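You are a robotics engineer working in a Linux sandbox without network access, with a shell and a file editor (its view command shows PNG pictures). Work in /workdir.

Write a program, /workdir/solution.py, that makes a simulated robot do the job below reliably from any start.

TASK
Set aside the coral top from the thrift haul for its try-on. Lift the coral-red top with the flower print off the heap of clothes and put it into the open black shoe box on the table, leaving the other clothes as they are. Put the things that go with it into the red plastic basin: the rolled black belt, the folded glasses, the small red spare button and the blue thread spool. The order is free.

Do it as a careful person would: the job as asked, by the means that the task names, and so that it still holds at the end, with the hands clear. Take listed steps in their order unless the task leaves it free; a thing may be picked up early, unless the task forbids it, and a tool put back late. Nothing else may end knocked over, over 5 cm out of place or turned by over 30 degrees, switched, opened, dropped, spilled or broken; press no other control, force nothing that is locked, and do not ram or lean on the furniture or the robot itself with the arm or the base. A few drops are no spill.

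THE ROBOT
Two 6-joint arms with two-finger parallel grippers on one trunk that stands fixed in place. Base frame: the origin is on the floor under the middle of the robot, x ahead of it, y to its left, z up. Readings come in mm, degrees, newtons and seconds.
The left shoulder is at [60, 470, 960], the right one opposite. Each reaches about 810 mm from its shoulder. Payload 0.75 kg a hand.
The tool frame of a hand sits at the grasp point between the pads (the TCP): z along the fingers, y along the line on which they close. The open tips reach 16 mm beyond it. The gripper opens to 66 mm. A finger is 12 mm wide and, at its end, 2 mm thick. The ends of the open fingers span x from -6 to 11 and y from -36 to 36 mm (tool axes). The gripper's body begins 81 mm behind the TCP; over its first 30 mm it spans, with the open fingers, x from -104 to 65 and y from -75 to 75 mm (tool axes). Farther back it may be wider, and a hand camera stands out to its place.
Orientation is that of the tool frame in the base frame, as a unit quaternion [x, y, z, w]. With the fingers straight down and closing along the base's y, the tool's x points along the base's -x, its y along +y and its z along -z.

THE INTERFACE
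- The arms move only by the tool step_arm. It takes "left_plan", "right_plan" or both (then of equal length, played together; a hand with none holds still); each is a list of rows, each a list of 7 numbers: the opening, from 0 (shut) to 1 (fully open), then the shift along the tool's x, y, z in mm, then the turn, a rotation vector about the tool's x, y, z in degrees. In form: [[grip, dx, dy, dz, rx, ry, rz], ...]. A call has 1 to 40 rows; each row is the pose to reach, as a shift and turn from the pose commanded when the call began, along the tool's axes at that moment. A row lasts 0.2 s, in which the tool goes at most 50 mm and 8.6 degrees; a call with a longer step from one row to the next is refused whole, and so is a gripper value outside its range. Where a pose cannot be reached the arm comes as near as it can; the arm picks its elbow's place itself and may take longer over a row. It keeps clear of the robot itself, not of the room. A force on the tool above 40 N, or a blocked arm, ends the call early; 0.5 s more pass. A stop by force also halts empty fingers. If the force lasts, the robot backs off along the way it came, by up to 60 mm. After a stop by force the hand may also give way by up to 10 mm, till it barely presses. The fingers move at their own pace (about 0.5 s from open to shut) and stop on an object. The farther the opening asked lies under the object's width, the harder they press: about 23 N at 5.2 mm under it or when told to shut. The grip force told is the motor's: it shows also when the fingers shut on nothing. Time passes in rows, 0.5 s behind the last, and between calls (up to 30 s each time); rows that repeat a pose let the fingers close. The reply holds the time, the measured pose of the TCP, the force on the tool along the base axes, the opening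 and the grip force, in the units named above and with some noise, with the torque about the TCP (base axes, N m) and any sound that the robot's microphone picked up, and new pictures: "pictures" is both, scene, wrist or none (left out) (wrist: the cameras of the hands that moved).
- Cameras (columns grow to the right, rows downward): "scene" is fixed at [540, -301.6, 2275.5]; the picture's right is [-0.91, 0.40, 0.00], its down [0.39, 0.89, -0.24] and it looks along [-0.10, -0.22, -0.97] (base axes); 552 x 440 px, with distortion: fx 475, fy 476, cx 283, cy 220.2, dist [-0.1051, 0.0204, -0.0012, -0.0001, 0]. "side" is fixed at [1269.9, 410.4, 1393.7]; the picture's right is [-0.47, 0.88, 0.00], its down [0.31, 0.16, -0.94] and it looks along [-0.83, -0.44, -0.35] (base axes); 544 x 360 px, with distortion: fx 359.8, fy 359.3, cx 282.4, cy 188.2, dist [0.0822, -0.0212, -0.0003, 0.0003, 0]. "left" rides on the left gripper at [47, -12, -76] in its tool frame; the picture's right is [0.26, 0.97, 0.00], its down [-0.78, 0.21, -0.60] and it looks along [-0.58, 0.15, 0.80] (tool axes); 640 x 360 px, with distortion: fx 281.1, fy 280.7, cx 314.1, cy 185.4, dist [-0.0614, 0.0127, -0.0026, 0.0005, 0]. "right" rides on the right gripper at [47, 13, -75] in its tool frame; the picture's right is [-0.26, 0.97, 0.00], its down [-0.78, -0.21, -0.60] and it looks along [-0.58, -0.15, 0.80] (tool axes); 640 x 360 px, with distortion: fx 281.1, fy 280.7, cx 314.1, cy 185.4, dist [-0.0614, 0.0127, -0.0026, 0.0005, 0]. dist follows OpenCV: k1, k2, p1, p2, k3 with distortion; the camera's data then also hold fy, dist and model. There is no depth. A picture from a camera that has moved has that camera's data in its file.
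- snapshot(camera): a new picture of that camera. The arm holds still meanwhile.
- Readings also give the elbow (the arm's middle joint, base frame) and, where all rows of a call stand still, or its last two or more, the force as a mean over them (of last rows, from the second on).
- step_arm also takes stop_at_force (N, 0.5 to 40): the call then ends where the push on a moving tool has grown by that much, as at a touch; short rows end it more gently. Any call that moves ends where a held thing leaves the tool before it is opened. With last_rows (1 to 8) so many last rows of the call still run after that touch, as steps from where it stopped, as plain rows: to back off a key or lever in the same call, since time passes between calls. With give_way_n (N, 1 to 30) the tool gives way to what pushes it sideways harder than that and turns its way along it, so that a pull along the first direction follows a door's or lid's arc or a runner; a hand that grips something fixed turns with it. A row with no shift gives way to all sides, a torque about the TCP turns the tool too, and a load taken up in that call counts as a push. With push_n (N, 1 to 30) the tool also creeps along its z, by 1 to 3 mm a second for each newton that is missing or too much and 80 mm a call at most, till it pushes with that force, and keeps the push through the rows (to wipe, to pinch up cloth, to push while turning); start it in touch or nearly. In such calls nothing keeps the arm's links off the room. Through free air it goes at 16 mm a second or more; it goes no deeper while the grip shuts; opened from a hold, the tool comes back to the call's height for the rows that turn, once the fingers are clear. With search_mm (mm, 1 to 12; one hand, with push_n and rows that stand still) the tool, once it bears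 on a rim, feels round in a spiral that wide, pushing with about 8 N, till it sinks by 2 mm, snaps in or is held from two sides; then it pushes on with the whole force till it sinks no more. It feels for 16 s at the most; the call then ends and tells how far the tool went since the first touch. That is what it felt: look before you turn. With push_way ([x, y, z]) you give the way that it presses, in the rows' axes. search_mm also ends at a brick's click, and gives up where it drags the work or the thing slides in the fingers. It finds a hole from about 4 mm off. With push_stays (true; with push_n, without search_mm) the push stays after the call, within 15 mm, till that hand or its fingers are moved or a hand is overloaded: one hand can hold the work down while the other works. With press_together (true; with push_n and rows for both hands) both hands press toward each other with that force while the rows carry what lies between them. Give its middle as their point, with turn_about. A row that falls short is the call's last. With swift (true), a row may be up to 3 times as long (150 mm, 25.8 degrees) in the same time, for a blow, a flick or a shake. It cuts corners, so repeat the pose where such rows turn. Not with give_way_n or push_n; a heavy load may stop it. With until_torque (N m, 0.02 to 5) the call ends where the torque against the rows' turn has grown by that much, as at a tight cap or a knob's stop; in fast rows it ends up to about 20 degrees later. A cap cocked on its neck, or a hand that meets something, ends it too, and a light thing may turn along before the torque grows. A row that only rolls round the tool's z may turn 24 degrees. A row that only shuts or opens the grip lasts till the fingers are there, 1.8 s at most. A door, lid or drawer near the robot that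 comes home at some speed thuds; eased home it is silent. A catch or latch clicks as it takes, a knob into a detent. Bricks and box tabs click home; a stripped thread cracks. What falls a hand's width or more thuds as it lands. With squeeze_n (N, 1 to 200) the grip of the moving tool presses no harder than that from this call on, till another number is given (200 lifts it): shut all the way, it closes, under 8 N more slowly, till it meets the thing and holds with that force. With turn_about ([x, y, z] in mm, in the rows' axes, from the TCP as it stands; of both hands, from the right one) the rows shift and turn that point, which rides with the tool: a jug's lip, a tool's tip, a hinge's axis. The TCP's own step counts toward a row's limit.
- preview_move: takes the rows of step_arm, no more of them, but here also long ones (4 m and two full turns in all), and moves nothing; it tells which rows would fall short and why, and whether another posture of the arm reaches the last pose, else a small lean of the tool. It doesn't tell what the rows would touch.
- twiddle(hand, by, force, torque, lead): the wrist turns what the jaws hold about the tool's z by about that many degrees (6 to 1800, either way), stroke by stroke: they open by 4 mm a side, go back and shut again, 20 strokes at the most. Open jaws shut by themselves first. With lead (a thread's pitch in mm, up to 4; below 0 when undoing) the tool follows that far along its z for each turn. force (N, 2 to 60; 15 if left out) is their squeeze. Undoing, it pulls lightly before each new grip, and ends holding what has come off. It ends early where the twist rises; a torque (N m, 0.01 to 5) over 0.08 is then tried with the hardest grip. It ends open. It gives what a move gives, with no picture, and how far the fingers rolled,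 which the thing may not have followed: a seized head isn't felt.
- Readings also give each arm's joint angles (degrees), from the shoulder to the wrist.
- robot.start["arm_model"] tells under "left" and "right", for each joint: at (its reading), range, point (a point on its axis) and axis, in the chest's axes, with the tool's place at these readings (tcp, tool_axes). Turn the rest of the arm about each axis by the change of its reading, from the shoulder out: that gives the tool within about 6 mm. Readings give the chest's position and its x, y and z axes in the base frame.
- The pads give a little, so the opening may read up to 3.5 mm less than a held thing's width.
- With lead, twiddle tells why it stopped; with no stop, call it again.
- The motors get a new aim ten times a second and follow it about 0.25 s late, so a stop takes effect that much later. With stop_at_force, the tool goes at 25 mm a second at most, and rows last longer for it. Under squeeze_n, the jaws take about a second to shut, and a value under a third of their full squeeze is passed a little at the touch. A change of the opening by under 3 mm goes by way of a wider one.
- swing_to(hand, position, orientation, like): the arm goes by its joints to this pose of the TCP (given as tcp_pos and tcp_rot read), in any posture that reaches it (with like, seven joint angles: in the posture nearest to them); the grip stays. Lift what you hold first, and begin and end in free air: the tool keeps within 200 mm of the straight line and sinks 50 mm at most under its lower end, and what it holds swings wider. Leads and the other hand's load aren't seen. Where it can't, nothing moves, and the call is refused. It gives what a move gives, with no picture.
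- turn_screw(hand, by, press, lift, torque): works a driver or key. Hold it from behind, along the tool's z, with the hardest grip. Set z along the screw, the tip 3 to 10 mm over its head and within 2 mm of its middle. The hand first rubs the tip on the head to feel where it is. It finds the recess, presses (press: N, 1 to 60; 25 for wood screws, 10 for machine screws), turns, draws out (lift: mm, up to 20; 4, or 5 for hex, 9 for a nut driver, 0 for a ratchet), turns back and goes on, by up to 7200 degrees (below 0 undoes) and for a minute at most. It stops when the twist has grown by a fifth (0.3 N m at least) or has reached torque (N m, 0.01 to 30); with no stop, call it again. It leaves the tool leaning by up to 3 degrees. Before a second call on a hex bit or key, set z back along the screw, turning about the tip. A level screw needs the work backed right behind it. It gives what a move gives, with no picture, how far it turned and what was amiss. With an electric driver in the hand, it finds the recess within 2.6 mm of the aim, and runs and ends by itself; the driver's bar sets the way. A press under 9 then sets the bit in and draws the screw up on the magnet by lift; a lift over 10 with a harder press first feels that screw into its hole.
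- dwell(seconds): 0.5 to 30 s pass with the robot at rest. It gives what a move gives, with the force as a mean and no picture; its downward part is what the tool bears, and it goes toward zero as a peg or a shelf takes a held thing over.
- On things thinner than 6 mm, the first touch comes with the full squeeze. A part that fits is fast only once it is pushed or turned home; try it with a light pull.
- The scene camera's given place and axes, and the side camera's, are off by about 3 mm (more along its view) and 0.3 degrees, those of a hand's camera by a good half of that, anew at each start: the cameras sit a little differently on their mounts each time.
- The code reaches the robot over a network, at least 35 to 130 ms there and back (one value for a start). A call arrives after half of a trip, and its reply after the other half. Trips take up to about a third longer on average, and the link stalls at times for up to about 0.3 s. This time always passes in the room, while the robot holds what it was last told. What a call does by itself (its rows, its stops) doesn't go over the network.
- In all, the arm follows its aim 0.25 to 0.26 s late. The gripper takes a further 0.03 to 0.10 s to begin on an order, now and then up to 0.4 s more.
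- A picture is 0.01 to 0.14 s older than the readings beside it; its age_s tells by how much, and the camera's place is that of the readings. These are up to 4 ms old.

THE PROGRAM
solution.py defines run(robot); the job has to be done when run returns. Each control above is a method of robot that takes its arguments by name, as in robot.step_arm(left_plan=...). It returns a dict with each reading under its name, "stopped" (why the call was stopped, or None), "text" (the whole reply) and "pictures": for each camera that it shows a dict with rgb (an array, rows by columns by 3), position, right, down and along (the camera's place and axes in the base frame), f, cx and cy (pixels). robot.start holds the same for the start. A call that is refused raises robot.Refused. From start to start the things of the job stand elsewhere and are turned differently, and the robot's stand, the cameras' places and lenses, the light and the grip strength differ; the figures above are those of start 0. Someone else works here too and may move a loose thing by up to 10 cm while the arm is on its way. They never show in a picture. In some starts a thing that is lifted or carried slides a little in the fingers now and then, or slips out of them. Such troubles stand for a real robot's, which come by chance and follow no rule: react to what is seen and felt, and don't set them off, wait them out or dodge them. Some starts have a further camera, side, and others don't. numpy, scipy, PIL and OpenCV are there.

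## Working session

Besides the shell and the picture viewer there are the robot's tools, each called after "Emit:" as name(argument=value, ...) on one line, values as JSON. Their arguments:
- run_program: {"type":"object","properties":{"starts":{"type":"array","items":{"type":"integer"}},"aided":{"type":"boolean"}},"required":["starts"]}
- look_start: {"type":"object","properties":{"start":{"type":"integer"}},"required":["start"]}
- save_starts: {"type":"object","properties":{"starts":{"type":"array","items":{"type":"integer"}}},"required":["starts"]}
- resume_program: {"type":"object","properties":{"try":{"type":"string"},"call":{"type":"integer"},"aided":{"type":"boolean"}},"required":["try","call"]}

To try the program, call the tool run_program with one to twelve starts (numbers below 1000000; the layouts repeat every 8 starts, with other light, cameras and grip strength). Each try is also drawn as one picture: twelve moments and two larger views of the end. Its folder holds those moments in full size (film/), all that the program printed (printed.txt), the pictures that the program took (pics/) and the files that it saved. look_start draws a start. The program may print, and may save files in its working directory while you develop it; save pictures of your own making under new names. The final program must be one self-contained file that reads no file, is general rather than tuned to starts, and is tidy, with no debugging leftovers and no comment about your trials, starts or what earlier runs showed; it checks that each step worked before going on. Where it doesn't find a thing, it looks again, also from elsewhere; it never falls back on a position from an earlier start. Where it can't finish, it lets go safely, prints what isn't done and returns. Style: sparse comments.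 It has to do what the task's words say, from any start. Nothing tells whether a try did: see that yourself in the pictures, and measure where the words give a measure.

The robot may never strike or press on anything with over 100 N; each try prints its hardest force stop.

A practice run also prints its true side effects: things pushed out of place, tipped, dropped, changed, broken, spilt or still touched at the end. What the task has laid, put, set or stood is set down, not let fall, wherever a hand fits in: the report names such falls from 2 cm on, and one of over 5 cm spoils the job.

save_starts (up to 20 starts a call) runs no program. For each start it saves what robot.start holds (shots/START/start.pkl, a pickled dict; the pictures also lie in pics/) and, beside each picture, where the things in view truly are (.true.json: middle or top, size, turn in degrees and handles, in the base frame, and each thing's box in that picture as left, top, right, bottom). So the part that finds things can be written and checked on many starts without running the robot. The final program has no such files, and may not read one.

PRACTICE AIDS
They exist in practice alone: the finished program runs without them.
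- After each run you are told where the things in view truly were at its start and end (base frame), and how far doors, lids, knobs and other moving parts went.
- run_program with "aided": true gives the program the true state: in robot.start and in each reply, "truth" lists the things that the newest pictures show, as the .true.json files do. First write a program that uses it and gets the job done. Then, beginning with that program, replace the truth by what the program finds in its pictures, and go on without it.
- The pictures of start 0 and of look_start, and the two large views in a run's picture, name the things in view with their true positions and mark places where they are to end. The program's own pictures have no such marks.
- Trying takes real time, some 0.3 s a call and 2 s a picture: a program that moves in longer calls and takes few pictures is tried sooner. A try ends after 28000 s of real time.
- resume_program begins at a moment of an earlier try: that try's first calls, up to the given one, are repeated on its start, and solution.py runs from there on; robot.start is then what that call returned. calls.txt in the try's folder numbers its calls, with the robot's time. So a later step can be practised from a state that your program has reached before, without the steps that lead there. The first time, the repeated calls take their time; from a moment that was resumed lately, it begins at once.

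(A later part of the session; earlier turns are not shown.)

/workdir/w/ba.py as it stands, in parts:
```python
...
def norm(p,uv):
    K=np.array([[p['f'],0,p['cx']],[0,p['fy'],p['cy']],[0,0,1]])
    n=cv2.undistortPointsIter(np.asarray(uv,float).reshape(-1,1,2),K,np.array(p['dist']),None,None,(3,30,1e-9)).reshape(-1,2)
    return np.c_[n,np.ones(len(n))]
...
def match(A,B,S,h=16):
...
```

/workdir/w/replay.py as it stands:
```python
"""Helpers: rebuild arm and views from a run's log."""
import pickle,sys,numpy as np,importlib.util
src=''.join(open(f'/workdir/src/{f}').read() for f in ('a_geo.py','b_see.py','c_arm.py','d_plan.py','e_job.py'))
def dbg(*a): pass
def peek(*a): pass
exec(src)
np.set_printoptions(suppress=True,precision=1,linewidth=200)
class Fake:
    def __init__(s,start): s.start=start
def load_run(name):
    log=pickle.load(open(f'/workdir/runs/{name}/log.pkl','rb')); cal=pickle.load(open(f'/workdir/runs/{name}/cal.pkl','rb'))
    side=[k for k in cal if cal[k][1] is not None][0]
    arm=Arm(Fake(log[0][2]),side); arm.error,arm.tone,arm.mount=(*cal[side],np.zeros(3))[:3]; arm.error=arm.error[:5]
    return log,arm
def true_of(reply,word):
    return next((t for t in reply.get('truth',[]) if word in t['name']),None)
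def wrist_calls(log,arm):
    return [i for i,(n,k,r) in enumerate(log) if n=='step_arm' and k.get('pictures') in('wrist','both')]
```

```bash
cd /workdir && cat src/a_geo.py src/dbg.py; cat w/ev.py w/mont.py
```

```text
"""Puts the belt, button, spool and glasses into the basin, then the coral top into the shoe box."""
from contextlib import suppress
from copy import copy
from dataclasses import dataclass, replace
from itertools import combinations, product

import cv2
import numpy as np
from scipy.optimize import least_squares
from scipy.spatial.transform import Rotation as Rot

TABLE = 760.0
UP = np.array([0.0, 0.0, 1.0])
FULL_GAP, TIP = 66.0, 16.0
BASIN_RIM, BASIN_FLOOR, BASIN_RIM_Z, BASIN_FLOOR_Z = 91.5, 70.0, TABLE + 76, TABLE + 5
BOX_LENGTH, BOX_WIDTH, BOX_RIM_Z, BOX_FLOOR_Z = 311.0, 191.0, TABLE + 120, TABLE + 9
BELT_OUTER, BELT_HOLE, BELT_HEIGHT = 40.5, 15.0, 38.0
TOP_BITE, TOP_DEPTH, TOP_LAYERS = 27.5, 32.0, 6.5


class Trouble(Exception):
    pass


# ---------------------------------------------------------------- geometry

def heading(angle):
    a = np.radians(angle)
    return np.stack([np.cos(a), np.sin(a), 0 * a], -1)


def bearing(v):
    return np.degrees(np.arctan2(v[..., 1], v[..., 0]))


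def wrap(angle):
    return (angle + 180) % 360 - 180


def length(v):
    return np.linalg.norm(v, axis=-1)


def apart(a, b):
    return length(np.asarray(a)[..., :2] - np.asarray(b)[..., :2])


def at_height(p, z):
    return np.array([p[0], p[1], z], float)


def middle_of(points):
    return (points.min(0) + points.max(0)) / 2


def along_outline(outline, step):
    """Evenly spaced points round a closed outline."""
    loop = np.vstack([outline, outline[:1]])
    run = np.r_[0, np.cumsum(length(np.diff(loop, axis=0)))]
    return np.stack([np.interp(np.arange(0, run[-1], step), run, column) for column in loop.T], -1)


def turn(axis, angle):
    return Rot.from_rotvec(np.multiply.outer(angle, np.eye(3)['xyz'.index(axis)]), degrees=True).as_matrix()


def hand_frame(yaw, lean=0.0, side=0.0):
    """Fingers down, closing across yaw, leaning toward yaw and to its left."""
    return turn('z', yaw) @ turn('y', -lean) @ turn('x', side) @ np.diag([-1.0, 1.0, -1.0])


def ring(radius, z, n=28):
    return radius * heading(np.arange(n) * 360 / n) + z * UP


def drum(radius, low, high):
    return np.vstack([ring(radius, low), ring(radius, high)])


def finger_points(gap, sign, steps):
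    tip = np.array([[-3.5, 0, TIP], [8.5, 0, TIP], [-3.5, 2.5, TIP], [8.5, 2.5, TIP]])
    knee = np.array([[-19, 0, -43], [23.6, 3, -43], [-19, 29, -43], [23.6, 29, -43]])
    root = np.array([[-22, 0, -74], [24, 3, -74], [-22, 30, -74], [24, 30, -74]])
    points = np.vstack([*np.linspace(tip, knee, steps), *np.linspace(knee, root, steps // 2 + 1)[1:]])
    return (points + [0, gap / 2, 0]) * [1, sign, 1]


def slab(x0, x1, y0, y1, z):
    return np.array([[x, y, z] for x in np.linspace(x0, x1, int((x1 - x0) / 16) + 2) for y in np.linspace(y0, y1, int((y1 - y0) / 16) + 2)])


HAND_BODY = np.vstack([slab(-25, 25, -75, 75, -81), slab(-112, -40, -25, 25, -90), slab(-112, -112, -25, 25, -140),
                       slab(25, 65, -35, 35, -72), slab(65, 65, -35, 35, -120), ring(45, -200, 12)])


def hand_points(gap):
    """Points on the outside of the hand, in tool axes."""
    return np.vstack([finger_points(gap, 1, 9), finger_points(gap, -1, 9), HAND_BODY])


def carried(p, R, points):
    return p[..., None, :] + points @ np.swapaxes(R, -1, -2)


# ---- dev harness
import pickle as _pk, time as _tm, traceback as _tb
np.set_printoptions(suppress=True, precision=1, linewidth=200)
_OUT = open('out.txt', 'w')
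_LOG = []
def dbg(*a):
    print(*a, file=_OUT, flush=True)
class _Proxy:
    def __init__(s, robot):
        s._r = robot; s.start = robot.start; s.Refused = robot.Refused; s.n = 0
        _LOG.append(('start', {}, dict(robot.start)))
    def __getattr__(s, name):
        f = getattr(s._r, name)
        def call(**kw):
            t0 = _tm.time(); r = f(**kw); s.n += 1
            _LOG.append((name, kw, dict(r)))
            side = 'left' if 'left_plan' in kw or kw.get('hand') == 'left' or kw.get('camera') == 'left' else 'right'
            rows = kw.get(side + '_plan', [])
            if name != 'snapshot':
                a = ARMS.get(side); e = ''
                if a is not None and rows:
                    aim = a.aim[0] + a.aim[1] @ np.array(rows[-1][1:4]); e = np.array(r[side + '_tcp_pos']) - aim
                f3 = lambda v, d=0: ','.join(f'{x:.{d}f}' for x in v)
                miss = a.as_true(*a.reading(r))[0] - WANT.pop(side) if side in WANT else []
                dbg(f"  #{s.n} n{len(rows)} t{r['t']:.0f} p={f3(a.as_true(*a.reading(r))[0])} miss={f3(miss,1)} lag={f3(e)} F={f3(r[side+'_wrist_force'])} g={r[side+'_finger_gap']}/{r[side+'_grasp_force']:.0f}", ('SLOW %.0f' % (_tm.time()-t0)) if _tm.time()-t0 > 15 else '', ('STOP ' + str(r['stopped'])) if r['stopped'] else '', *[l[:200] for l in r['text'].split('\n') if any(w in l for w in ('thud', 'short', 'click', 'sound'))])
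            else:
                dbg(f"  #{s.n} snap {kw['camera']}")
            return r
        return call
ARMS = {}
_arm_init = Arm.__init__
def _init(self, robot, side):
    _arm_init(self, robot, side); ARMS[side] = self
Arm.__init__ = _init
WANT = {}
_lead = Arm.lead
def _lead2(self, poses, *a, **k):
    WANT[self.side] = poses[-1][0]; _lead(self, poses, *a, **k)
Arm.lead = _lead2
KEYS = dict(belt='rolled belt', spool='thread spool', glasses='folded glasses', button='button', basin='red plastic basin', box='shoe box', top='coral print fleece top')
def peek(job, tag, *names):
    if 'truth' not in job.robot.start: return
    r = job.robot.snapshot(camera=job.arm.side)
    dbg('   PEEK', tag, *[f"{n}:{[int(x) for x in t['centre']]} y{t.get('yaw')} t{t.get('tilt')} z{t.get('foot_top_z')}" for n in names for t in r['truth'] if t['name'] == KEYS[n]])
def side_view(job):
    if 'side' in job.robot.start['pictures']: job.robot.snapshot(camera='side')
IDS = {(540.0, -301.6, 2275.5): 0, (905.4, 276.8, 2024.4): 1, (515.9, 502.7, 2029.2): 2, (455.3, 319.5, 2138.5): 3, (573.1, 294.8, 2087.3): 4, (766.6, -512.3, 2214.5): 5, (932.3, 541.4, 2339.6): 6, (768.3, -152.7, 2193.3): 7, (518.1, -668.2, 2249.9): 8, (586.0, 578.1, 2030.2): 9, (464.1, 697.4, 2332.6): 10, (670.9, 604.9, 2059.1): 11, (582.3, -83.3, 2067.4): 12, (431.1, -304.1, 2293.2): 13, (333.7, 502.7, 2046.7): 14, (586.3, -419.1, 2262.1): 15, (319.5, -492.6, 2288.2): 16, (613.2, 579.1, 2026.9): 17, (313.7, 487.6, 2030.0): 18, (837.7, 471.0, 2051.2): 19, (368.7, 403.6, 2065.4): 20, (377.7, -262.5, 2295.2): 21, (588.8, 491.0, 2056.6): 22, (561.9, -834.5, 2189.5): 23, (95.0, -448.3, 2281.7): 24, (734.4, 526.2, 2024.4): 25, (720.8, 310.4, 2040.7): 26, (235.7, 422.4, 2104.2): 27, (646.2, -112.6, 2052.8): 28, (571.1, -539.4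, 2265.7): 29, (225.4, 460.7, 2037.8): 30, (708.4, -448.2, 2232.0): 31, (771.9, -504.2, 2201.5): 32, (535.8, 348.3, 2095.8): 33, (707.6, 413.2, 2023.6): 34, (532.5, 6.8, 2117.4): 35, (551.2, 327.3, 2084.4): 36, (353.7, -474.2, 2289.3): 37, (347.0, 554.0, 2031.3): 38, (703.7, -329.7, 2234.0): 39}
DO_SMALL = DO_TOP = 1
VARIANTS = {}
_run = run
def run(robot):
    v = VARIANTS.get(IDS.get(tuple(round(float(x), 1) for x in robot.start['pictures']['scene']['position'])), {}); globals().update(v); dbg('variant', v)
    try:
        _run(_Proxy(robot))
    except ZeroDivisionError:
        print('not boxed in one round')
    except Exception:
        dbg(_tb.format_exc()); print(_tb.format_exc()[-600:])
    _pk.dump(_LOG, open('log.pkl', 'wb'))
    _pk.dump({k: (a.error, a.tone, a.mount) for k, a in ARMS.items()}, open('cal.pkl', 'wb'))
"""ev.py run pattern before after [maxcount]"""
import sys,re,glob
run,pat,b,a=sys.argv[1],sys.argv[2],int(sys.argv[3]),int(sys.argv[4]); mx=int(sys.argv[5]) if len(sys.argv)>5 else 99
for f in sorted(glob.glob(f'/workdir/runs/{run}/out.txt')):
    L=[re.sub(r'np\.(float|int)\d+','',re.sub(r' +',' ',l.rstrip())).replace('[ ','[').replace('. ',' ').replace('.]',']') for l in open(f) if ' snap ' not in l]
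    L=[re.sub(r'(\d\.\d\d)\d+',r'\1',l)[:175] for l in L]
    hits=[i for i,l in enumerate(L) if re.search(pat,l)][:mx]
    keep=sorted({j for i in hits for j in range(max(i-b,0),min(i+a+1,len(L)))})
    if keep: print('==',f.split('/')[-2])
    for j in keep: print(L[j])
import sys; sys.path.insert(0,'/workdir/w')
from replay import *
def mont(run,idx,out,cols=3,scale=0.75):
    log,arm=load_run(run); ims=[]
    for i in idx:
        pics=log[i][2]['pictures']; k=arm.side if arm.side in pics else list(pics)[0]
        im=cv2.resize(np.ascontiguousarray(pics[k]['rgb'][...,::-1]),(int(640*scale),int(360*scale)),interpolation=cv2.INTER_AREA)
        cv2.putText(im,str(i),(5,20),0,0.6,(0,255,255),2); ims.append(im)
    while len(ims)%cols: ims.append(ims[0]*0)
    cv2.imwrite(out,np.vstack([np.hstack(ims[r:r+cols]) for r in range(0,len(ims),cols)]))
if __name__=='__main__':
    mont(sys.argv[1],[int(x) for x in sys.argv[3:]],sys.argv[2])
```

```bash
cd /workdir && python3 w/ev.py '028_start232' 'PEEK (gripped|lifted|down|left) belt|plan belt|release|inspect belt' 2 2 12; python3 w/ev.py '028_start247' 'PEEK (gripped|lifted|down|left) belt|plan belt' 2 2 12
```

```text
== 028_start232
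 #29 n6 t78 p=662,-652,832 miss=0.3,0.5,7.7 lag=-4,1,-21 F=12,-2,-7 g=21.1/5
 PEEK lifted button:[664, -653, 814] y100.0 t1 z[812.0, 816.0]
plan button pick 1.5 [-17.3 626.5 781.3 -22.2 -11.5 -62.7] total 1.5 release [40 0 5] [-26.4 614.8 786.3 14.8 -20.1 36.4]
 #31 n12 t82 p=662,-651,974 miss=0.8,1.1,13.5 lag=1,0,5 F=-32,4,-6 g=21.1/6
 #32 n0 t82 p=655,-649,957 miss= lag= F=37,-4,3 g=21.1/6
 #41 n3 t95 p=611,-744,793 miss=-0.2,-1.1,-2.5 lag=-4,3,-9 F=-18,12,4 g=21.1/6
 #42 n3 t96 p=610,-744,786 miss=-1.1,-0.6,-0.4 lag=-2,0,-4 F=7,-4,5 g=21.1/6
release [-1.1 -0.6 -0.4] 0.0 [609.1 -743.2 765 ]
 PEEK down button:[610, -743, 768] y-170.0 t11 z[764.0, 772.0] basin:[573, -743, 798] y-135.0 t0 z[760.0, 836.0]
 #44 n1 t98 p=609,-744,786 miss= lag=-2,-0,-4 F=-10,6,-0 g=29.0/0
box still [0.1 -1.6 0 ] 0.44 2.0
basin still [0.4 0.1 0 ] 0.58 1.04
inspect belt [603 -361.3 760 ] 0 flat 0.76 1.83
plan belt pick 0.75 [8.3 556.9 795.2 0.3 -5 3.7] total 5.50 release [18.6 11.8 5 ] [-29.1 581 800.2 -1.6 -4.7 -18.5]
 #50 n9 t111 p=611,-390,840 miss=-0.3,-0.6,-4.1 lag=-1,1,-4 F=5,1,5 g=52.1/0
check [-0.3 -0.4 0 ] 0.65 0.57 24
 PEEK before grip belt:[618, -369, 779] y-38.0 t1 z[759.0, 798.0]
 #57 n1 t117 p=612,-389,794 miss= lag=-2,-0,-5 F=-11,-1,5 g=33.6/33
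 PEEK gripped belt:[617, -372, 779] y-35.0 t1 z[759.0, 799.0]
 #59 n6 t119 p=608,-390,830 miss=-4.1,-0.9,-9.4 lag=-10,-2,-35 F=-4,-1,-10 g=33.6/33
 PEEK lifted belt:[613, -373, 814] y-35.0 t0 z[795.0, 833.0]
plan belt pick 0.75 [8.9 556.1 794.5 0.3 -5 3.1] total 4.40 release [16.3 14.8 5 ] [-28.5 582.8 799.5 -0.8 -4.9 -9.1]
 #61 n39 t127 p=570,-747,891 miss=-2.1,1.2,-3.9 lag=-3,3,-11 F=-29,16,-6 g=33.4/33 SLOW 17
box still [0.2 -0.7 0 ] 0.44 1.34
 #68 n3 t134 p=572,-748,811 miss=-0.6,-0.1,-0.5 lag=-3,2,-6 F=5,-3,3 g=33.4/33
 #69 n3 t135 p=572,-748,801 miss=-0.6,-0.2,1.5 lag=-3,2,-5 F=-12,8,6 g=33.4/33
release [-0.6 -0.2 1.5] 0.0 [585.4 -728.4 765 ]
 PEEK down belt:[590, -741, 785] y-85.0 t1 z[765.0, 805.0] basin:[573, -743, 798] y-135.0 t0 z[760.0, 836.0]
 #71 n1 t137 p=571,-749,801 miss= lag=-3,1,-5 F=-3,0,-1 g=44.4/0
 #72 n10 t139 p=569,-747,866 miss=-2.7,1.6,-10.4 lag=-7,3,-39 F=-3,2,-11 g=44.4/0
 PEEK left belt:[590, -736, 850] y-85.0 t0 z[830.0, 869.0] basin:[575, -739, 798] y-135.0 t0 z[760.0, 836.0]
 #74 n12 t142 p=593,-551,905 miss=-0.9,-0.1,-0.1 lag=-3,-1,-26 F=28,-5,1 g=66.0/0
 #75 n8 t145 p=598,-592,902 miss=-3.1,1.2,-2.9 lag=-4,2,-8 F=-28,7,-4 g=66.0/0
basin anew [6 7.2 0 ] 0.58 2.01
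inspect spool [672.1 -584.8 760 ] 0 flat 0.75 2.0
plan spool pick 2.55 [-10.6 623.7 799.4 -1.1 -15 -4.4] total 5.57 release [-28 -36 5] [-31.9 573.4 804.4 -14.9 -1.8 -83.1]
 #80 n17 t156 p=669,-584,840 miss=-4.0,1.1,-8.7 lag=-4,0,-8 F=8,-2,5 g=48.0/0
check [0.2 0.1 0 ] 0.79 1.0 24
 #89 n6 t165 p=676,-585,842 miss=0.0,0.5,-3.4 lag=-8,0,-38 F=-5,0,-8 g=23.8/19
 PEEK lifted spool:[672, -583, 823] y-75.0 t0 z[802.0, 845.0]
plan spool pick 2.55 [-10.6 625.9 800.6 -1.1 -15 -4.4] total 5.04 release [-28 -36 5] [-32.1 573.6 805.6 -14.9 -1.9 -82.9]
 #91 n24 t171 p=548,-775,905 miss=1.8,0.1,4.2 lag=-0,3,-28 F=27,-14,1 g=23.8/20
box still [0.6 -0.3 0 ] 0.45 1.30
== 028_start247
basin still [0.2 -0 0 ] 0.62 1.19
inspect belt [564.6 -426.2 760 ] 0 flat 0.74 1.88
plan belt pick 0.00 [1.7 505.7 795 0 -0 -4.7] total 2.70 release [10.1 19.5 5 ] [-28.3 578 800 0 -0 -19 ]
 #54 n6 t109 p=567,-456,843 miss=1.0,-1.1,-0.7 lag=2,-0,3 F=4,1,6 g=53.1/0
check [1.4 -0.6 0 ] 0.79 0.58 24
 PEEK before grip belt:[582, -432, 779] y-24.0 t1 z[759.0, 798.0]
 #62 n1 t122 p=566,-455,794 miss= lag=2,1,3 F=-3,0,7 g=33.6/28
 PEEK gripped belt:[582, -435, 779] y-23.0 t1 z[759.0, 799.0]
 #64 n6 t123 p=565,-455,835 miss=-1.0,0.1,-4.7 lag=-6,1,-25 F=2,-1,-11 g=33.6/28
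 PEEK lifted belt:[581, -435, 819] y-23.0 t0 z[799.0, 838.0]
plan belt pick 0.00 [2.3 505.8 795 0 -0 -5.3] total 2.80 release [10.1 19.5 5 ] [-27.8 579.2 800 0 -0 -19.6]
 #66 n30 t130 p=573,-739,894 miss=0.8,0.7,-0.5 lag=0,3,-5 F=-28,14,-5 g=33.7/28
box still [5.2 4.2 0 ] 0.35 1.17
 #76 n2 t140 p=572,-740,800 miss=-0.7,-0.4,0.3 lag=-1,1,-3 F=1,-1,3 g=33.7/28
release [-0.7 -0.4 0.3] 0.0 [588.7 -722.6 765 ]
 PEEK down belt:[593, -738, 783] y-67.0 t0 z[763.0, 802.0] basin:[573, -743, 798] y-135.0 t0 z[760.0, 836.0]
 #78 n1 t141 p=572,-740,800 miss= lag=-0,1,-4 F=-16,8,1 g=43.7/0
 #79 n10 t144 p=572,-740,870 miss=-0.6,0.2,-5.5 lag=-4,3,-34 F=2,-1,-10 g=43.7/0
 PEEK left belt:[595, -734, 852] y-67.0 t1 z[832.0, 872.0] basin:[576, -739, 798] y-135.0 t0 z[760.0, 836.0]
 #81 n12 t147 p=581,-491,909 miss=-1.0,-1.1,3.6 lag=-3,-1,-21 F=25,-2,-0 g=65.7/0
 #82 n6 t149 p=611,-532,910 miss=-0.5,0.8,4.7 lag=-1,2,1 F=-26,2,-3 g=65.7/0
```

```bash
cd /workdir && cat src/b_see.py
```

```text
# ---------------------------------------------------------------- seeing

class View:
    """A picture, the place of its camera and the pixels that the robot leaves free."""

    def __init__(self, pic):
        self.rgb = pic['rgb'].astype(np.float32)
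        self.eye = np.array(pic['position'], float)
        self.axes = np.array([pic['right'], pic['down'], pic['along']], float)
        self.lens = np.array([[pic['f'], 0, pic['cx']], [0, pic.get('fy', pic['f']), pic['cy']], [0, 0, 1]])
        self.dist = np.array(pic.get('dist', np.zeros(5)), float)
        self.free = np.ones(self.rgb.shape[:2], np.uint8)
        self.tone = None

    def pixels(self, points):
        d = (points - self.eye) @ self.axes.T
        x, y = (d[..., i] / np.maximum(d[..., 2], 1e-3) for i in (0, 1))
        r2 = x * x + y * y
        k1, k2, p1, p2, k3 = self.dist
        k = 1 + r2 * (k1 + r2 * (k2 + r2 * k3))
        u = self.lens[0, 0] * (x * k + 2 * p1 * x * y + p2 * (r2 + 2 * x * x)) + self.lens[0, 2]
        v = self.lens[1, 1] * (y * k + 2 * p2 * x * y + p1 * (r2 + 2 * y * y)) + self.lens[1, 2]
        return np.where((r2 < 4)[..., None], np.stack([u, v], -1), np.nan)

    def hide(self, points, margin):
        uv = self.pixels(points)
        uv = uv[~np.isnan(uv[:, 0])]
        if len(uv) > 2:
            hull = cv2.convexHull(uv.round().astype(np.int32))
            cv2.fillConvexPoly(self.free, hull, 0)
            cv2.polylines(self.free, [hull], True, 0, 2 * margin + 1)

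    def without(self, hulls, margin):
        view = copy(self)
        view.free = self.free.copy()
        for points in hulls:
            view.hide(points, margin)
        return view

    def table_tone(self):
        colours = self.rgb[self.free > 0][::5]
        return np.median(colours[colours.min(1) >= np.median(colours.min(1))], 0)

    def plan(self, centre, n, step):
        """The picture laid on the level plane through centre: log colour against the table's, and where it is seen."""
        offsets = np.arange(-n, n + 1) * step
        points = centre + np.stack([*np.meshgrid(offsets, offsets), np.zeros((2 * n + 1,) * 2)], -1)
        uv = np.nan_to_num(self.pixels(points), nan=-9).astype(np.float32)
        rgb = cv2.remap(self.rgb, uv, None, cv2.INTER_LINEAR, borderMode=cv2.BORDER_REPLICATE)
        seen = cv2.remap(self.free, uv, None, cv2.INTER_NEAREST) * (apart(points, self.eye) < 3 * (self.eye[2] - centre[2]))
        return np.log((rgb + 4) / (self.tone + 4)).astype(np.float32), seen.astype(np.float32)


def disc(radius):
    size = 2 * max(1, round(radius)) + 1
    return cv2.getStructuringElement(cv2.MORPH_ELLIPSE, (size, size))


def ramp(value, low, high):
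    return np.clip((value - low) / (high - low), 0, 1)


def redness(c):
    return c[..., 0] - c[..., 1] - np.maximum(c[..., 1] - c[..., 2], 0)


def red(c, step):
    return ramp(redness(c), 0.25, 0.65)


def coral(c, step):
    return ramp(redness(c), 0.45, 0.85) * ramp(c[..., 0], -1.0, -0.6)


def fleece(c, step):
    """Coral, with the pale sheen into which it runs out at a fold."""
    grown, sheen = coral(c, step) > 0.5, (redness(c) > 0.14) & (c[..., 0] > -0.3)
    for _ in range(round(40 / step)):
        grown |= sheen & (cv2.dilate(grown.astype(np.uint8), disc(1)) > 0)
    return grown


def blue(c, step):
    return ramp(c[..., 2] - c[..., 1], 0.25, 0.5) * ramp(c[..., 2], -1.6, -1.1)


def black(c, step):
    return ramp(-c[..., 0], 0.6, 1.1) * ramp(c[..., 2] - c[..., 0], -0.45, -0.1)


def cardboard(c, step):
    return ramp(c[..., 1] - c[..., 2], 0.08, 0.25) * ramp(c[..., 1] - c[..., 2], 1.1, 0.8) * ramp(redness(c), 0.3, 0.1)


def fruit(c, step):
    return cv2.morphologyEx(ramp(c.max(-1) - c.min(-1), 0.6, 1.0) * ramp(c.max(-1), -0.9, -0.6), cv2.MORPH_OPEN, disc(9 / step))


def wire(c, step):
    shade = np.ascontiguousarray(c[..., 2])
    return ramp(cv2.morphologyEx(shade, cv2.MORPH_BLACKHAT, disc(5 / step)), 0.15, 0.6) * ramp(c[..., 0] - c[..., 2], 0.05, 0.3)


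def edge(c, step):
    return ramp(cv2.morphologyEx(c.mean(-1), cv2.MORPH_GRADIENT, disc(3 / step)), 0.1, 0.5)


@dataclass
class Shape:
    """How a thing looks in one way of lying: convex parts with or without its colour, or wires."""
    pose: str
    colour: object
    level: float
    reach: float
    parts: tuple = ()
    wires: tuple = ()
    period: float = 0
    band: float = 6
    rim: tuple = ()
    hull: tuple = ()

    def kernel(self, eye, place, yaw, step):
        n = int(self.reach / step)
        centre, spin = at_height(place, TABLE), turn('z', yaw)

        def cast(points):
            p = centre + points @ spin.T
            flat = eye + (p - eye) * ((eye[2] - TABLE - self.level) / (eye[2] - p[:, 2]))[:, None]
            return np.round(16 * ((flat - centre)[:, :2] / step + n)).astype(np.int32)

        body = np.zeros((2 * n + 1,) * 2, np.uint8)
        for points, value in sorted(self.parts, key=lambda part: -length(centre + spin @ part[0].mean(0) - eye)):
            cv2.fillConvexPoly(body, cv2.convexHull(cast(points)), value, shift=4)
        for points in self.wires:
            cv2.polylines(body, [cast(points)], False, 1, max(1, round(3 / step)), shift=4)
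        inside = (body - cv2.erode(body, disc(self.band / step))).astype(np.float32)
        outside = (cv2.dilate(body, disc(self.band / step)) - body).astype(np.float32)
        least = 60 / step ** 2
        return cv2.GaussianBlur(inside / max(inside.sum(), least) - outside / max(outside.sum(), least), (0, 0), 0.7)


@dataclass
class Thing:
    shape: Shape
    place: np.ndarray
    yaw: float = 0.0
    score: float = 0.0
    seen: float = 0.0
    tail: tuple = ()

    def points(self, local):
        return self.place + np.asarray(local, float) @ turn('z', self.yaw).T

    def body(self):
        """Points on the thing, in its own axes."""
        lines = [np.linspace(a, b, int(length(b - a) / 6) + 2)[1:] for w in self.shape.wires + self.tail for a, b in zip(w, w[1:])]
        return np.vstack([points for points, _ in self.shape.parts] + [line - 2 * UP for line in lines] + list(self.shape.hull))


def on_its_side(points, middle, radius):
    return (points - middle * UP) @ turn('y', 90.0).T + radius * UP


def glasses_wires():
    a = np.linspace(0, 2 * np.pi, 25)
    u, b = (np.sign(f) * np.abs(f) ** 0.7 for f in (np.cos(a), np.sin(a)))
    rims = [np.c_[side + 25.2 * u, -15.5 + 6 * b, 20.4 + 17.7 * b] for side in (-32.8, 32.8)]
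    rest = ([[-8, -13, 29], [8, -13, 29]],
            [[-57, -12, 30], [-64.6, -8.4, 31], [-62, -1.9, 29], [25.6, 11.2, 24], [50, 9, 10]],
            [[57, -12, 30], [65.7, -8, 31], [64.4, 5.6, 25], [-34.6, 18.2, 19], [-52.6, 14, 6]])
    return rims + [np.array(w, float) for w in rest]


def glasses_shape(pose, roll):
    wires = [w @ turn('x', roll).T for w in glasses_wires()]
    every = np.vstack(wires)
    middle = (every.min(0) + every.max(0)) / 2
    wires = tuple(w - at_height(middle, every[:, 2].min() - 2) for w in wires)
    corners = tuple(np.array([x, y, 0]) * np.ptp(every, axis=0) / 2 for x in (-1, 1) for y in (-1, 1))
    return Shape(pose, wire, 22, 105, wires=wires, period=360, band=4, hull=corners)


SPOOL_PARTS = ((drum(14, 0, 4), 0), (drum(12.5, 4, 39), 1), (drum(14, 39, 43), 0))
BOX_CORNERS = np.array([[1, 1, 0], [-1, 1, 0], [-1, -1, 0], [1, -1, 0]]) * [BOX_LENGTH / 2, BOX_WIDTH / 2, 0]
BUCKLE = np.array([[39.8, -13.5, 2], [73, 0, 2], [73, 0, 36], [39.8, -13.5, 36]])
SHAPES = {
    'basin': [Shape('flat', red, 70, 170, ((np.vstack([ring(BASIN_RIM, 76, 48), ring(BASIN_FLOOR + 2, 0, 48)]), 1),), band=8)],
    'box': [Shape('flat', cardboard, 120, 210, ((BOX_CORNERS + 120 * UP, 1),), period=180, band=8,
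                  rim=(Shape('flat', edge, 120, 210, wires=(BOX_CORNERS[[0, 1, 2, 3, 0]] + 120 * UP,), band=18),))],
    'button': [Shape('flat', red, 3, 30, ((drum(9.8, 0, 4), 1),)),
               Shape('rolling', red, 11, 40, ((on_its_side(drum(9.8, 0, 4), 2, 11), 1),), period=180)],
    'spool': [Shape('flat', blue, 22, 55, SPOOL_PARTS),
              Shape('rolling', blue, 14, 55, tuple((on_its_side(p, 21.5, 14), v) for p, v in SPOOL_PARTS), period=180)],
    'belt': [Shape('flat', black, 25, 95, ((drum(BELT_OUTER, 0, BELT_HEIGHT), 1),), band=8),
             Shape('rolling', black, 40, 110, ((on_its_side(drum(BELT_OUTER, 0, BELT_HEIGHT), 19, BELT_OUTER), 1),), period=180, band=8)],
    'glasses': [glasses_shape('flat', 0), glasses_shape('turned', 180), glasses_shape('face', 108), glasses_shape('back', -75)],
    'buckle': [Shape(pose, wire, 20, 110, wires=(BUCKLE * [1, s, 1],), period=360, band=4) for pose, s in (('flat', 1), ('turned', -1))],
}


def summit(row, i):
    if not 0 < i < len(row) - 1:
        return i
    return i + 0.5 * (row[i - 1] - row[i + 1]) / min(row[i - 1] - 2 * row[i] + row[i + 1], -1e-9)


def slide(views, shape, near, span, yaws, step):
    """Slides a shape over the views; the score is its colour inside its outline less that outside."""
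    m, n = int(span / step), int(shape.reach / step)
    layers = []
    for view in views:
        colours, seen = view.plan(at_height(near, TABLE + shape.level), m + n, step)
        for look in (shape, *shape.rim) if seen.any() else ():
            colour = (look.colour(colours, step) * seen).astype(np.float32)
            layers.append((view.eye, look, colour if look.wires else colour - seen / 2, colour, seen))
    best, top = Thing(shape, at_height(near, TABLE)), -np.inf
    for yaw in yaws if layers else ():
        kernels = [look.kernel(eye, near, yaw, step) for eye, look, *_ in layers]
        fit = sum(cv2.matchTemplate(layer[2], k, cv2.TM_CCORR) for layer, k in zip(layers, kernels))
        row, col = np.unravel_index(fit.argmax(), fit.shape)
        if fit[row, col] > top:
            top, window = fit[row, col], np.s_[row:row + 2 * n + 1, col:col + 2 * n + 1]
            score = min(top, sum((layer[3][window] * k).sum() for layer, k in zip(layers, kernels)))
            seen = sum((layer[4][window] * abs(k)).sum() / abs(k).sum().clip(1e-6) for layer, k in zip(layers, kernels))
            shift = step * np.array([summit(fit[row], col) - m, summit(fit[:, col], row) - m, 0])
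            best = Thing(shape, at_height(near, TABLE) + shift, yaw, score / max(seen, 0.5), seen)
    return best


def locate(views, name, near, span, step=1.0):
    """The best fit of a thing within span of a place; its usual way of lying wins a close call."""
    fits = []
    for shape in SHAPES[name]:
        fit = slide(views, shape, near, span, np.arange(0, shape.period or 1, 7.5), 2 * step)
        if span > 30:
            fit = slide(views, shape, fit.place, 16 * step, fit.yaw + np.arange(-10, 11, 5) if shape.period else [0], 2 * step)
        fit = slide(views, shape, fit.place, 5 * step, fit.yaw + np.arange(-6, 7, 1.5) if shape.period else [0], step)
        fits.append(fit)
        if fit.score > GOOD[name][1]:
            break
    return max(fits, key=lambda fit: fit.score + 0.05 * (fit.shape.pose == 'flat'))


# Scores from which a fit counts, and from which no other way of lying need be tried; area of the colour in mm^2.
GOOD = {'basin': (0.3, 0), 'box': (0.2, 0), 'button': (0.35, 0.55), 'spool': (0.3, 0.6), 'belt': (0.45, 0.7),
        'glasses': (0.25, 0.5), 'buckle': (0.1, 1)}
AREA = {'basin': (9000, 45000), 'box': (15000, 110000), 'button': (70, 900), 'spool': (60, 2200), 'belt': (2200, 11000), 'glasses': (700, 9000)}


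def blobs(views, colour, centre, span, step, join):
    """Patches on the level plane through centre that have a colour in all views of them, each as the places of its cells."""
    n = int(span / step)
    least = np.min([np.where(seen > 0, colour(colours, step), 2) for colours, seen in (view.plan(centre, n, step) for view in views)], 0)
    mask = cv2.morphologyEx(((least > 0.5) & (least < 2)).astype(np.uint8), cv2.MORPH_CLOSE, disc(join / step))
    count, labels, stats, _ = cv2.connectedComponentsWithStats(mask)
    found = []
    for i in range(1, count):
        x, y, w, h, area = stats[i]
        if area * step ** 2 >= 50:
            rows, cols = np.nonzero(labels[y:y + h, x:x + w] == i)
            found.append(centre + step * np.c_[cols + x - n, rows + y - n, 0 * rows])
    return found


def search(views, name, centre, span, allowed=lambda place: True, step=1.0):
    """The best fit of a thing among all patches of its colour and size, or None."""
    shape, tried, fits = SHAPES[name][0], [], []
    for view in views:
        for cells in blobs([view], shape.colour, at_height(centre, TABLE + shape.level), span, 2 * step, 8 if shape.wires else 3):
            place = cells.mean(0)
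            if AREA[name][0] < len(cells) * 4 * step ** 2 < AREA[name][1] and allowed(place) and all(apart(place, p) > 0.25 * shape.reach for p in tried):
                tried.append(place)
                fits.append(locate(views, name, place, 0.6 * shape.reach, step))
    fits = [fit for fit in fits if fit.score > GOOD[name][0] and allowed(fit.place)]
    return max(fits, key=lambda fit: fit.score * min(fit.seen, 2) ** 0.5, default=None)


def find_top(views, centre, span, step=3.0, least=6000):
    """The outline of the largest coral patch on the level plane through centre, anticlockwise, or None."""
    cells = max(blobs(views, fleece, centre, span, step, 24), key=len, default=[])
    if len(cells) * step ** 2 > least:
        return cells[cv2.convexHull(cells[:, :2].astype(np.float32), returnPoints=False)[:, 0]]


def coral_at(box, view):
    """The cells of coral that a view shows within the box's rim, and those beyond it; in the box's axes."""
    patches = blobs([view], coral, at_height(box.place, BOX_RIM_Z), 330, 3.0, 30)
    cells = (np.vstack([np.zeros((0, 3))] + [cells for cells in patches if len(cells) > 90]) - box.place) @ turn('z', box.yaw)
    beyond = (abs(cells) - BOX_CORNERS[0])[:, :2].max(1)
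    return cells[beyond < 0], cells[beyond > 10]


def print_height(views, place, span):
    """The height at which the views agree best on the print round a place, and how well."""
    heights, scores = np.arange(TABLE + 10, TABLE + 170, 4.0), []
    for z in heights:
        plans = [view.plan(at_height(place, z), int(span / 2), 2.0) for view in views]
        plans = [(c[..., 1] - cv2.GaussianBlur(c[..., 1], (0, 0), 5), seen > 0) for c, seen in plans]
        pairs = [(a[a_seen & b_seen], b[a_seen & b_seen]) for (a, a_seen), (b, b_seen) in combinations(plans, 2)]
        a, b = np.hstack(pairs)
        scores.append(a @ b / (length(a) * length(b) + 10))
    return heights[np.argmax(scores)], max(scores)


def find_fruit(view, basin, heap):
    """The cells of the brightly coloured pile that stands near the basin and higher than it, or None."""
    patches = blobs([view], fruit, at_height(basin, TABLE + 140), 480, 3.0, 24)
    patches = [cells for cells in patches if len(cells) * 9 > 2000 and (heap is None or apart(cells.mean(0), heap) > 300)]
    return np.vstack(patches) if patches else None


def with_buckle(views, belt):
    if belt.shape.pose != 'flat':
        return belt
    fits = [slide(views, shape, belt.place, 3, np.arange(0, 360, 3), 1.0) for shape in SHAPES['buckle']]
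    best = max(fits, key=lambda fit: fit.score * fit.seen * (1.3 if fit.shape.pose == 'flat' else 1))
    return replace(belt, yaw=best.yaw, tail=best.shape.wires)
```

```bash
cd /workdir && grep -n "snap\|PEEK.*belt" runs/028_start232/out.txt | sed -n 1,60p | grep -B1 "belt"; grep -n "snap\|PEEK.*belt" runs/028_start247/out.txt | grep -B1 "belt"; grep -h "PEEK left belt" runs/0*/out.txt | awk '{print $4,$5,$6,$7,$8,$9,$10}' | awk '{print $3,$6,$7}' | sort | uniq -c | sort -k2 | head -30
```

```text
88:  #56 snap right
89:   PEEK before grip belt:[618, -369, 779] y-38.0 t1 z[759.0, 798.0]
91:  #58 snap right
92:   PEEK gripped belt:[617, -372, 779] y-35.0 t1 z[759.0, 799.0]
94:  #60 snap right
95:   PEEK lifted belt:[613, -373, 814] y-35.0 t0 z[795.0, 833.0]
--
109:  #70 snap right
110:   PEEK down belt:[590, -741, 785] y-85.0 t1 z[765.0, 805.0] basin:[573, -743, 798] y-135.0 t0 z[760.0, 836.0]
113:  #73 snap right
114:   PEEK left belt:[590, -736, 850] y-85.0 t0 z[830.0, 869.0] basin:[575, -739, 798] y-135.0 t0 z[760.0, 836.0]
102:  #61 snap right
103:   PEEK before grip belt:[582, -432, 779] y-24.0 t1 z[759.0, 798.0]
105:  #63 snap right
106:   PEEK gripped belt:[582, -435, 779] y-23.0 t1 z[759.0, 799.0]
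108:  #65 snap right
109:   PEEK lifted belt:[581, -435, 819] y-23.0 t0 z[799.0, 838.0]
--
125:  #77 snap right
126:   PEEK down belt:[593, -738, 783] y-67.0 t0 z[763.0, 802.0] basin:[573, -743, 798] y-135.0 t0 z[760.0, 836.0]
129:  #80 snap right
130:   PEEK left belt:[595, -734, 852] y-67.0 t1 z[832.0, 872.0] basin:[576, -739, 798] y-135.0 t0 z[760.0, 836.0]
      1 y-13.0 807.0] basin:[672,
      1 y-144.0 802.0] basin:[630,
      1 y-146.0 802.0] basin:[630,
      1 y-149.0 802.0] basin:[580,
      1 y-150.0 802.0] basin:[579,
      1 y-151.0 802.0] basin:[579,
      1 y-172.0 849.0] basin:[571,
      1 y-22.0 802.0] basin:[679,
      1 y-24.0 807.0] basin:[673,
      1 y-3.0 802.0] basin:[572,
      1 y-3.0 802.0] basin:[573,
      1 y-3.0 808.0] basin:[573,
      1 y-33.0 806.0] basin:[672,
      1 y-35.0 802.0] basin:[573,
      1 y-35.0 807.0] basin:[672,
      1 y-35.0 808.0] basin:[672,
      1 y-37.0 802.0] basin:[630,
      1 y-44.0 802.0] basin:[573,
      1 y-47.0 802.0] basin:[574,
      1 y-64.0 802.0] basin:[574,
      1 y-67.0 872.0] basin:[576,
      1 y-68.0 806.0] basin:[576,
      1 y-68.0 807.0] basin:[575,
      1 y-72.0 802.0] basin:[573,
      1 y-72.0 802.0] basin:[574,
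      1 y-77.0 802.0] basin:[576,
      1 y-81.0 802.0] basin:[576,
      1 y-83.0 808.0] basin:[574,
      1 y-84.0 808.0] basin:[574,
      1 y-85.0 869.0] basin:[575,
```

```bash
cd /workdir && python3 w/mont.py 028_start232 w/m1.png 56 58 60 70 73 74 && python3 - <<'E'
import sys; sys.path.insert(0,'/workdir/w')
from replay import *
ims=[]
for run,idx in (('028_start232',(58,70,73)),('028_start247',(63,77,80))):
    log,arm=load_run(run); row=[]
    for i in idx:
        im=np.ascontiguousarray(log[i][2]['pictures']['right']['rgb'][...,::-1])
        im=(255*(im/255.)**0.55).astype(np.uint8)[:,100:580].copy()
        cv2.putText(im,str(i),(5,20),0,0.6,(0,255,255),2); row.append(im)
    ims.append(np.hstack(row))
cv2.imwrite('/workdir/w/m1.png',np.vstack(ims))
E
grep -H "PEEK left belt" runs/0*/out.txt | sed 's/runs\///; s/\/out.txt//' | awk '{z=$9; gsub(/[^0-9.]/,"",z); if (z+0>775) print}' | cut -c1-170; grep -h "PEEK left belt" runs/0*/out.txt | wc -l
```

```text
018_start13:   PEEK left belt:[559, -727, 827] y-172.0 t3 z[805.0, 849.0] basin:[571, -752, 798] y-138.0 t0 z[760.0, 836.0]
028_start232:   PEEK left belt:[590, -736, 850] y-85.0 t0 z[830.0, 869.0] basin:[575, -739, 798] y-135.0 t0 z[760.0, 836.0]
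028_start247:   PEEK left belt:[595, -734, 852] y-67.0 t1 z[832.0, 872.0] basin:[576, -739, 798] y-135.0 t0 z[760.0, 836.0]
74
```

View /workdir/w/m1.png

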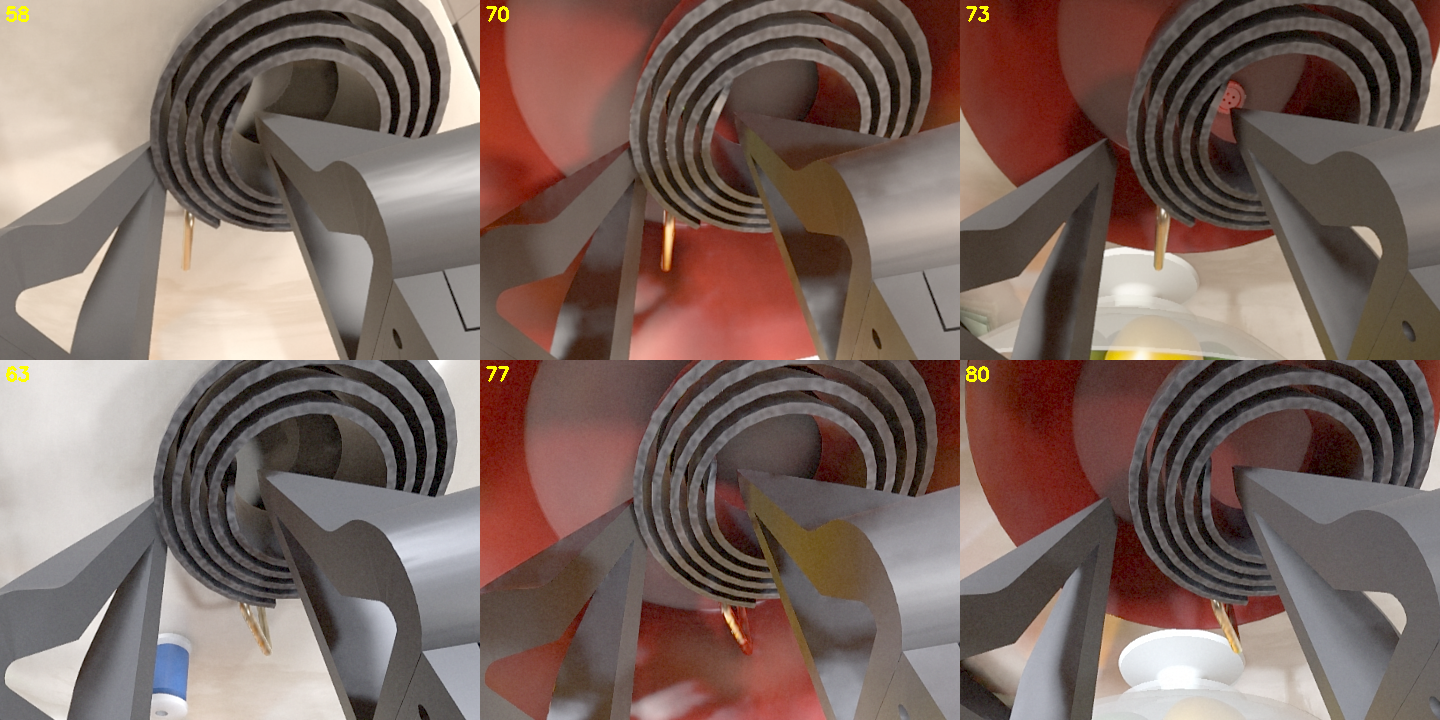

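```bash
cd /workdir && cat > w/belt_stats.py <<'E'
import re,glob,numpy as np
rows=[]
for f in sorted(glob.glob('/workdir/runs/0*/out.txt')):
    L=open(f).read().split('\n')
    num=lambda s:[float(x) for x in re.findall(r'-?\d+\.?\d*',s)]
    st={}
    last=None
    for l in L:
        m=re.match(r'  #\d+ n\d+ t\d+ p=(\S+) .* g=([\d.]+)/(\d+)',l)
        if m: last=(num(m.group(1)),float(m.group(2)),int(m.group(3)))
        if l.startswith('plan belt'): st['plan']=re.findall(r'\[([^\]]*)\]',l)
        m=re.match(r'   PEEK (\w+( grip)?) belt:\[(.*?)\] y(\S+) t(\S+) z\[(.*?)\]( basin:\[(.*?)\])?',l)
        if m:
            st[m.group(1)]=(np.array(num(m.group(3))),float(m.group(4)),float(m.group(5)),num(m.group(6)),last,np.array(num(m.group(8) or '0 0 0')))
            if m.group(1)=='left' and 'down' in st and 'gripped' in st:
                g,d,e=st['gripped'],st['down'],st['left']; li=st.get('lifted',g)
                pl=num(st['plan'][0])
                print(f.split('/')[-2].ljust(14),'tcp',g[4][0][2],'top',g[3][1],'depth',g[3][1]-g[4][0][2]+16,'gap',g[4][1],'F',g[4][2],'lean',pl[3:5],'| lift tilt',li[2],'down tilt',d[2],'gap',d[4][1],'depth',d[3][1]-d[4][0][2]+16,'| shift',round(float(np.linalg.norm((e[0]-d[0])[:2])),1),'dz',e[0][2]-d[0][2],'basin',round(float(np.linalg.norm((e[5]-d[5])[:2])),1))
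                st={}
E
python3 w/belt_stats.py | sort -k9 -n | cut -c1-200
```

```text
Traceback (most recent call last):
  File "/workdir/w/belt_stats.py", line 17, in <module>
    pl=num(st['plan'][0])
           ~~^^^^^^^^
KeyError: 'plan'
```

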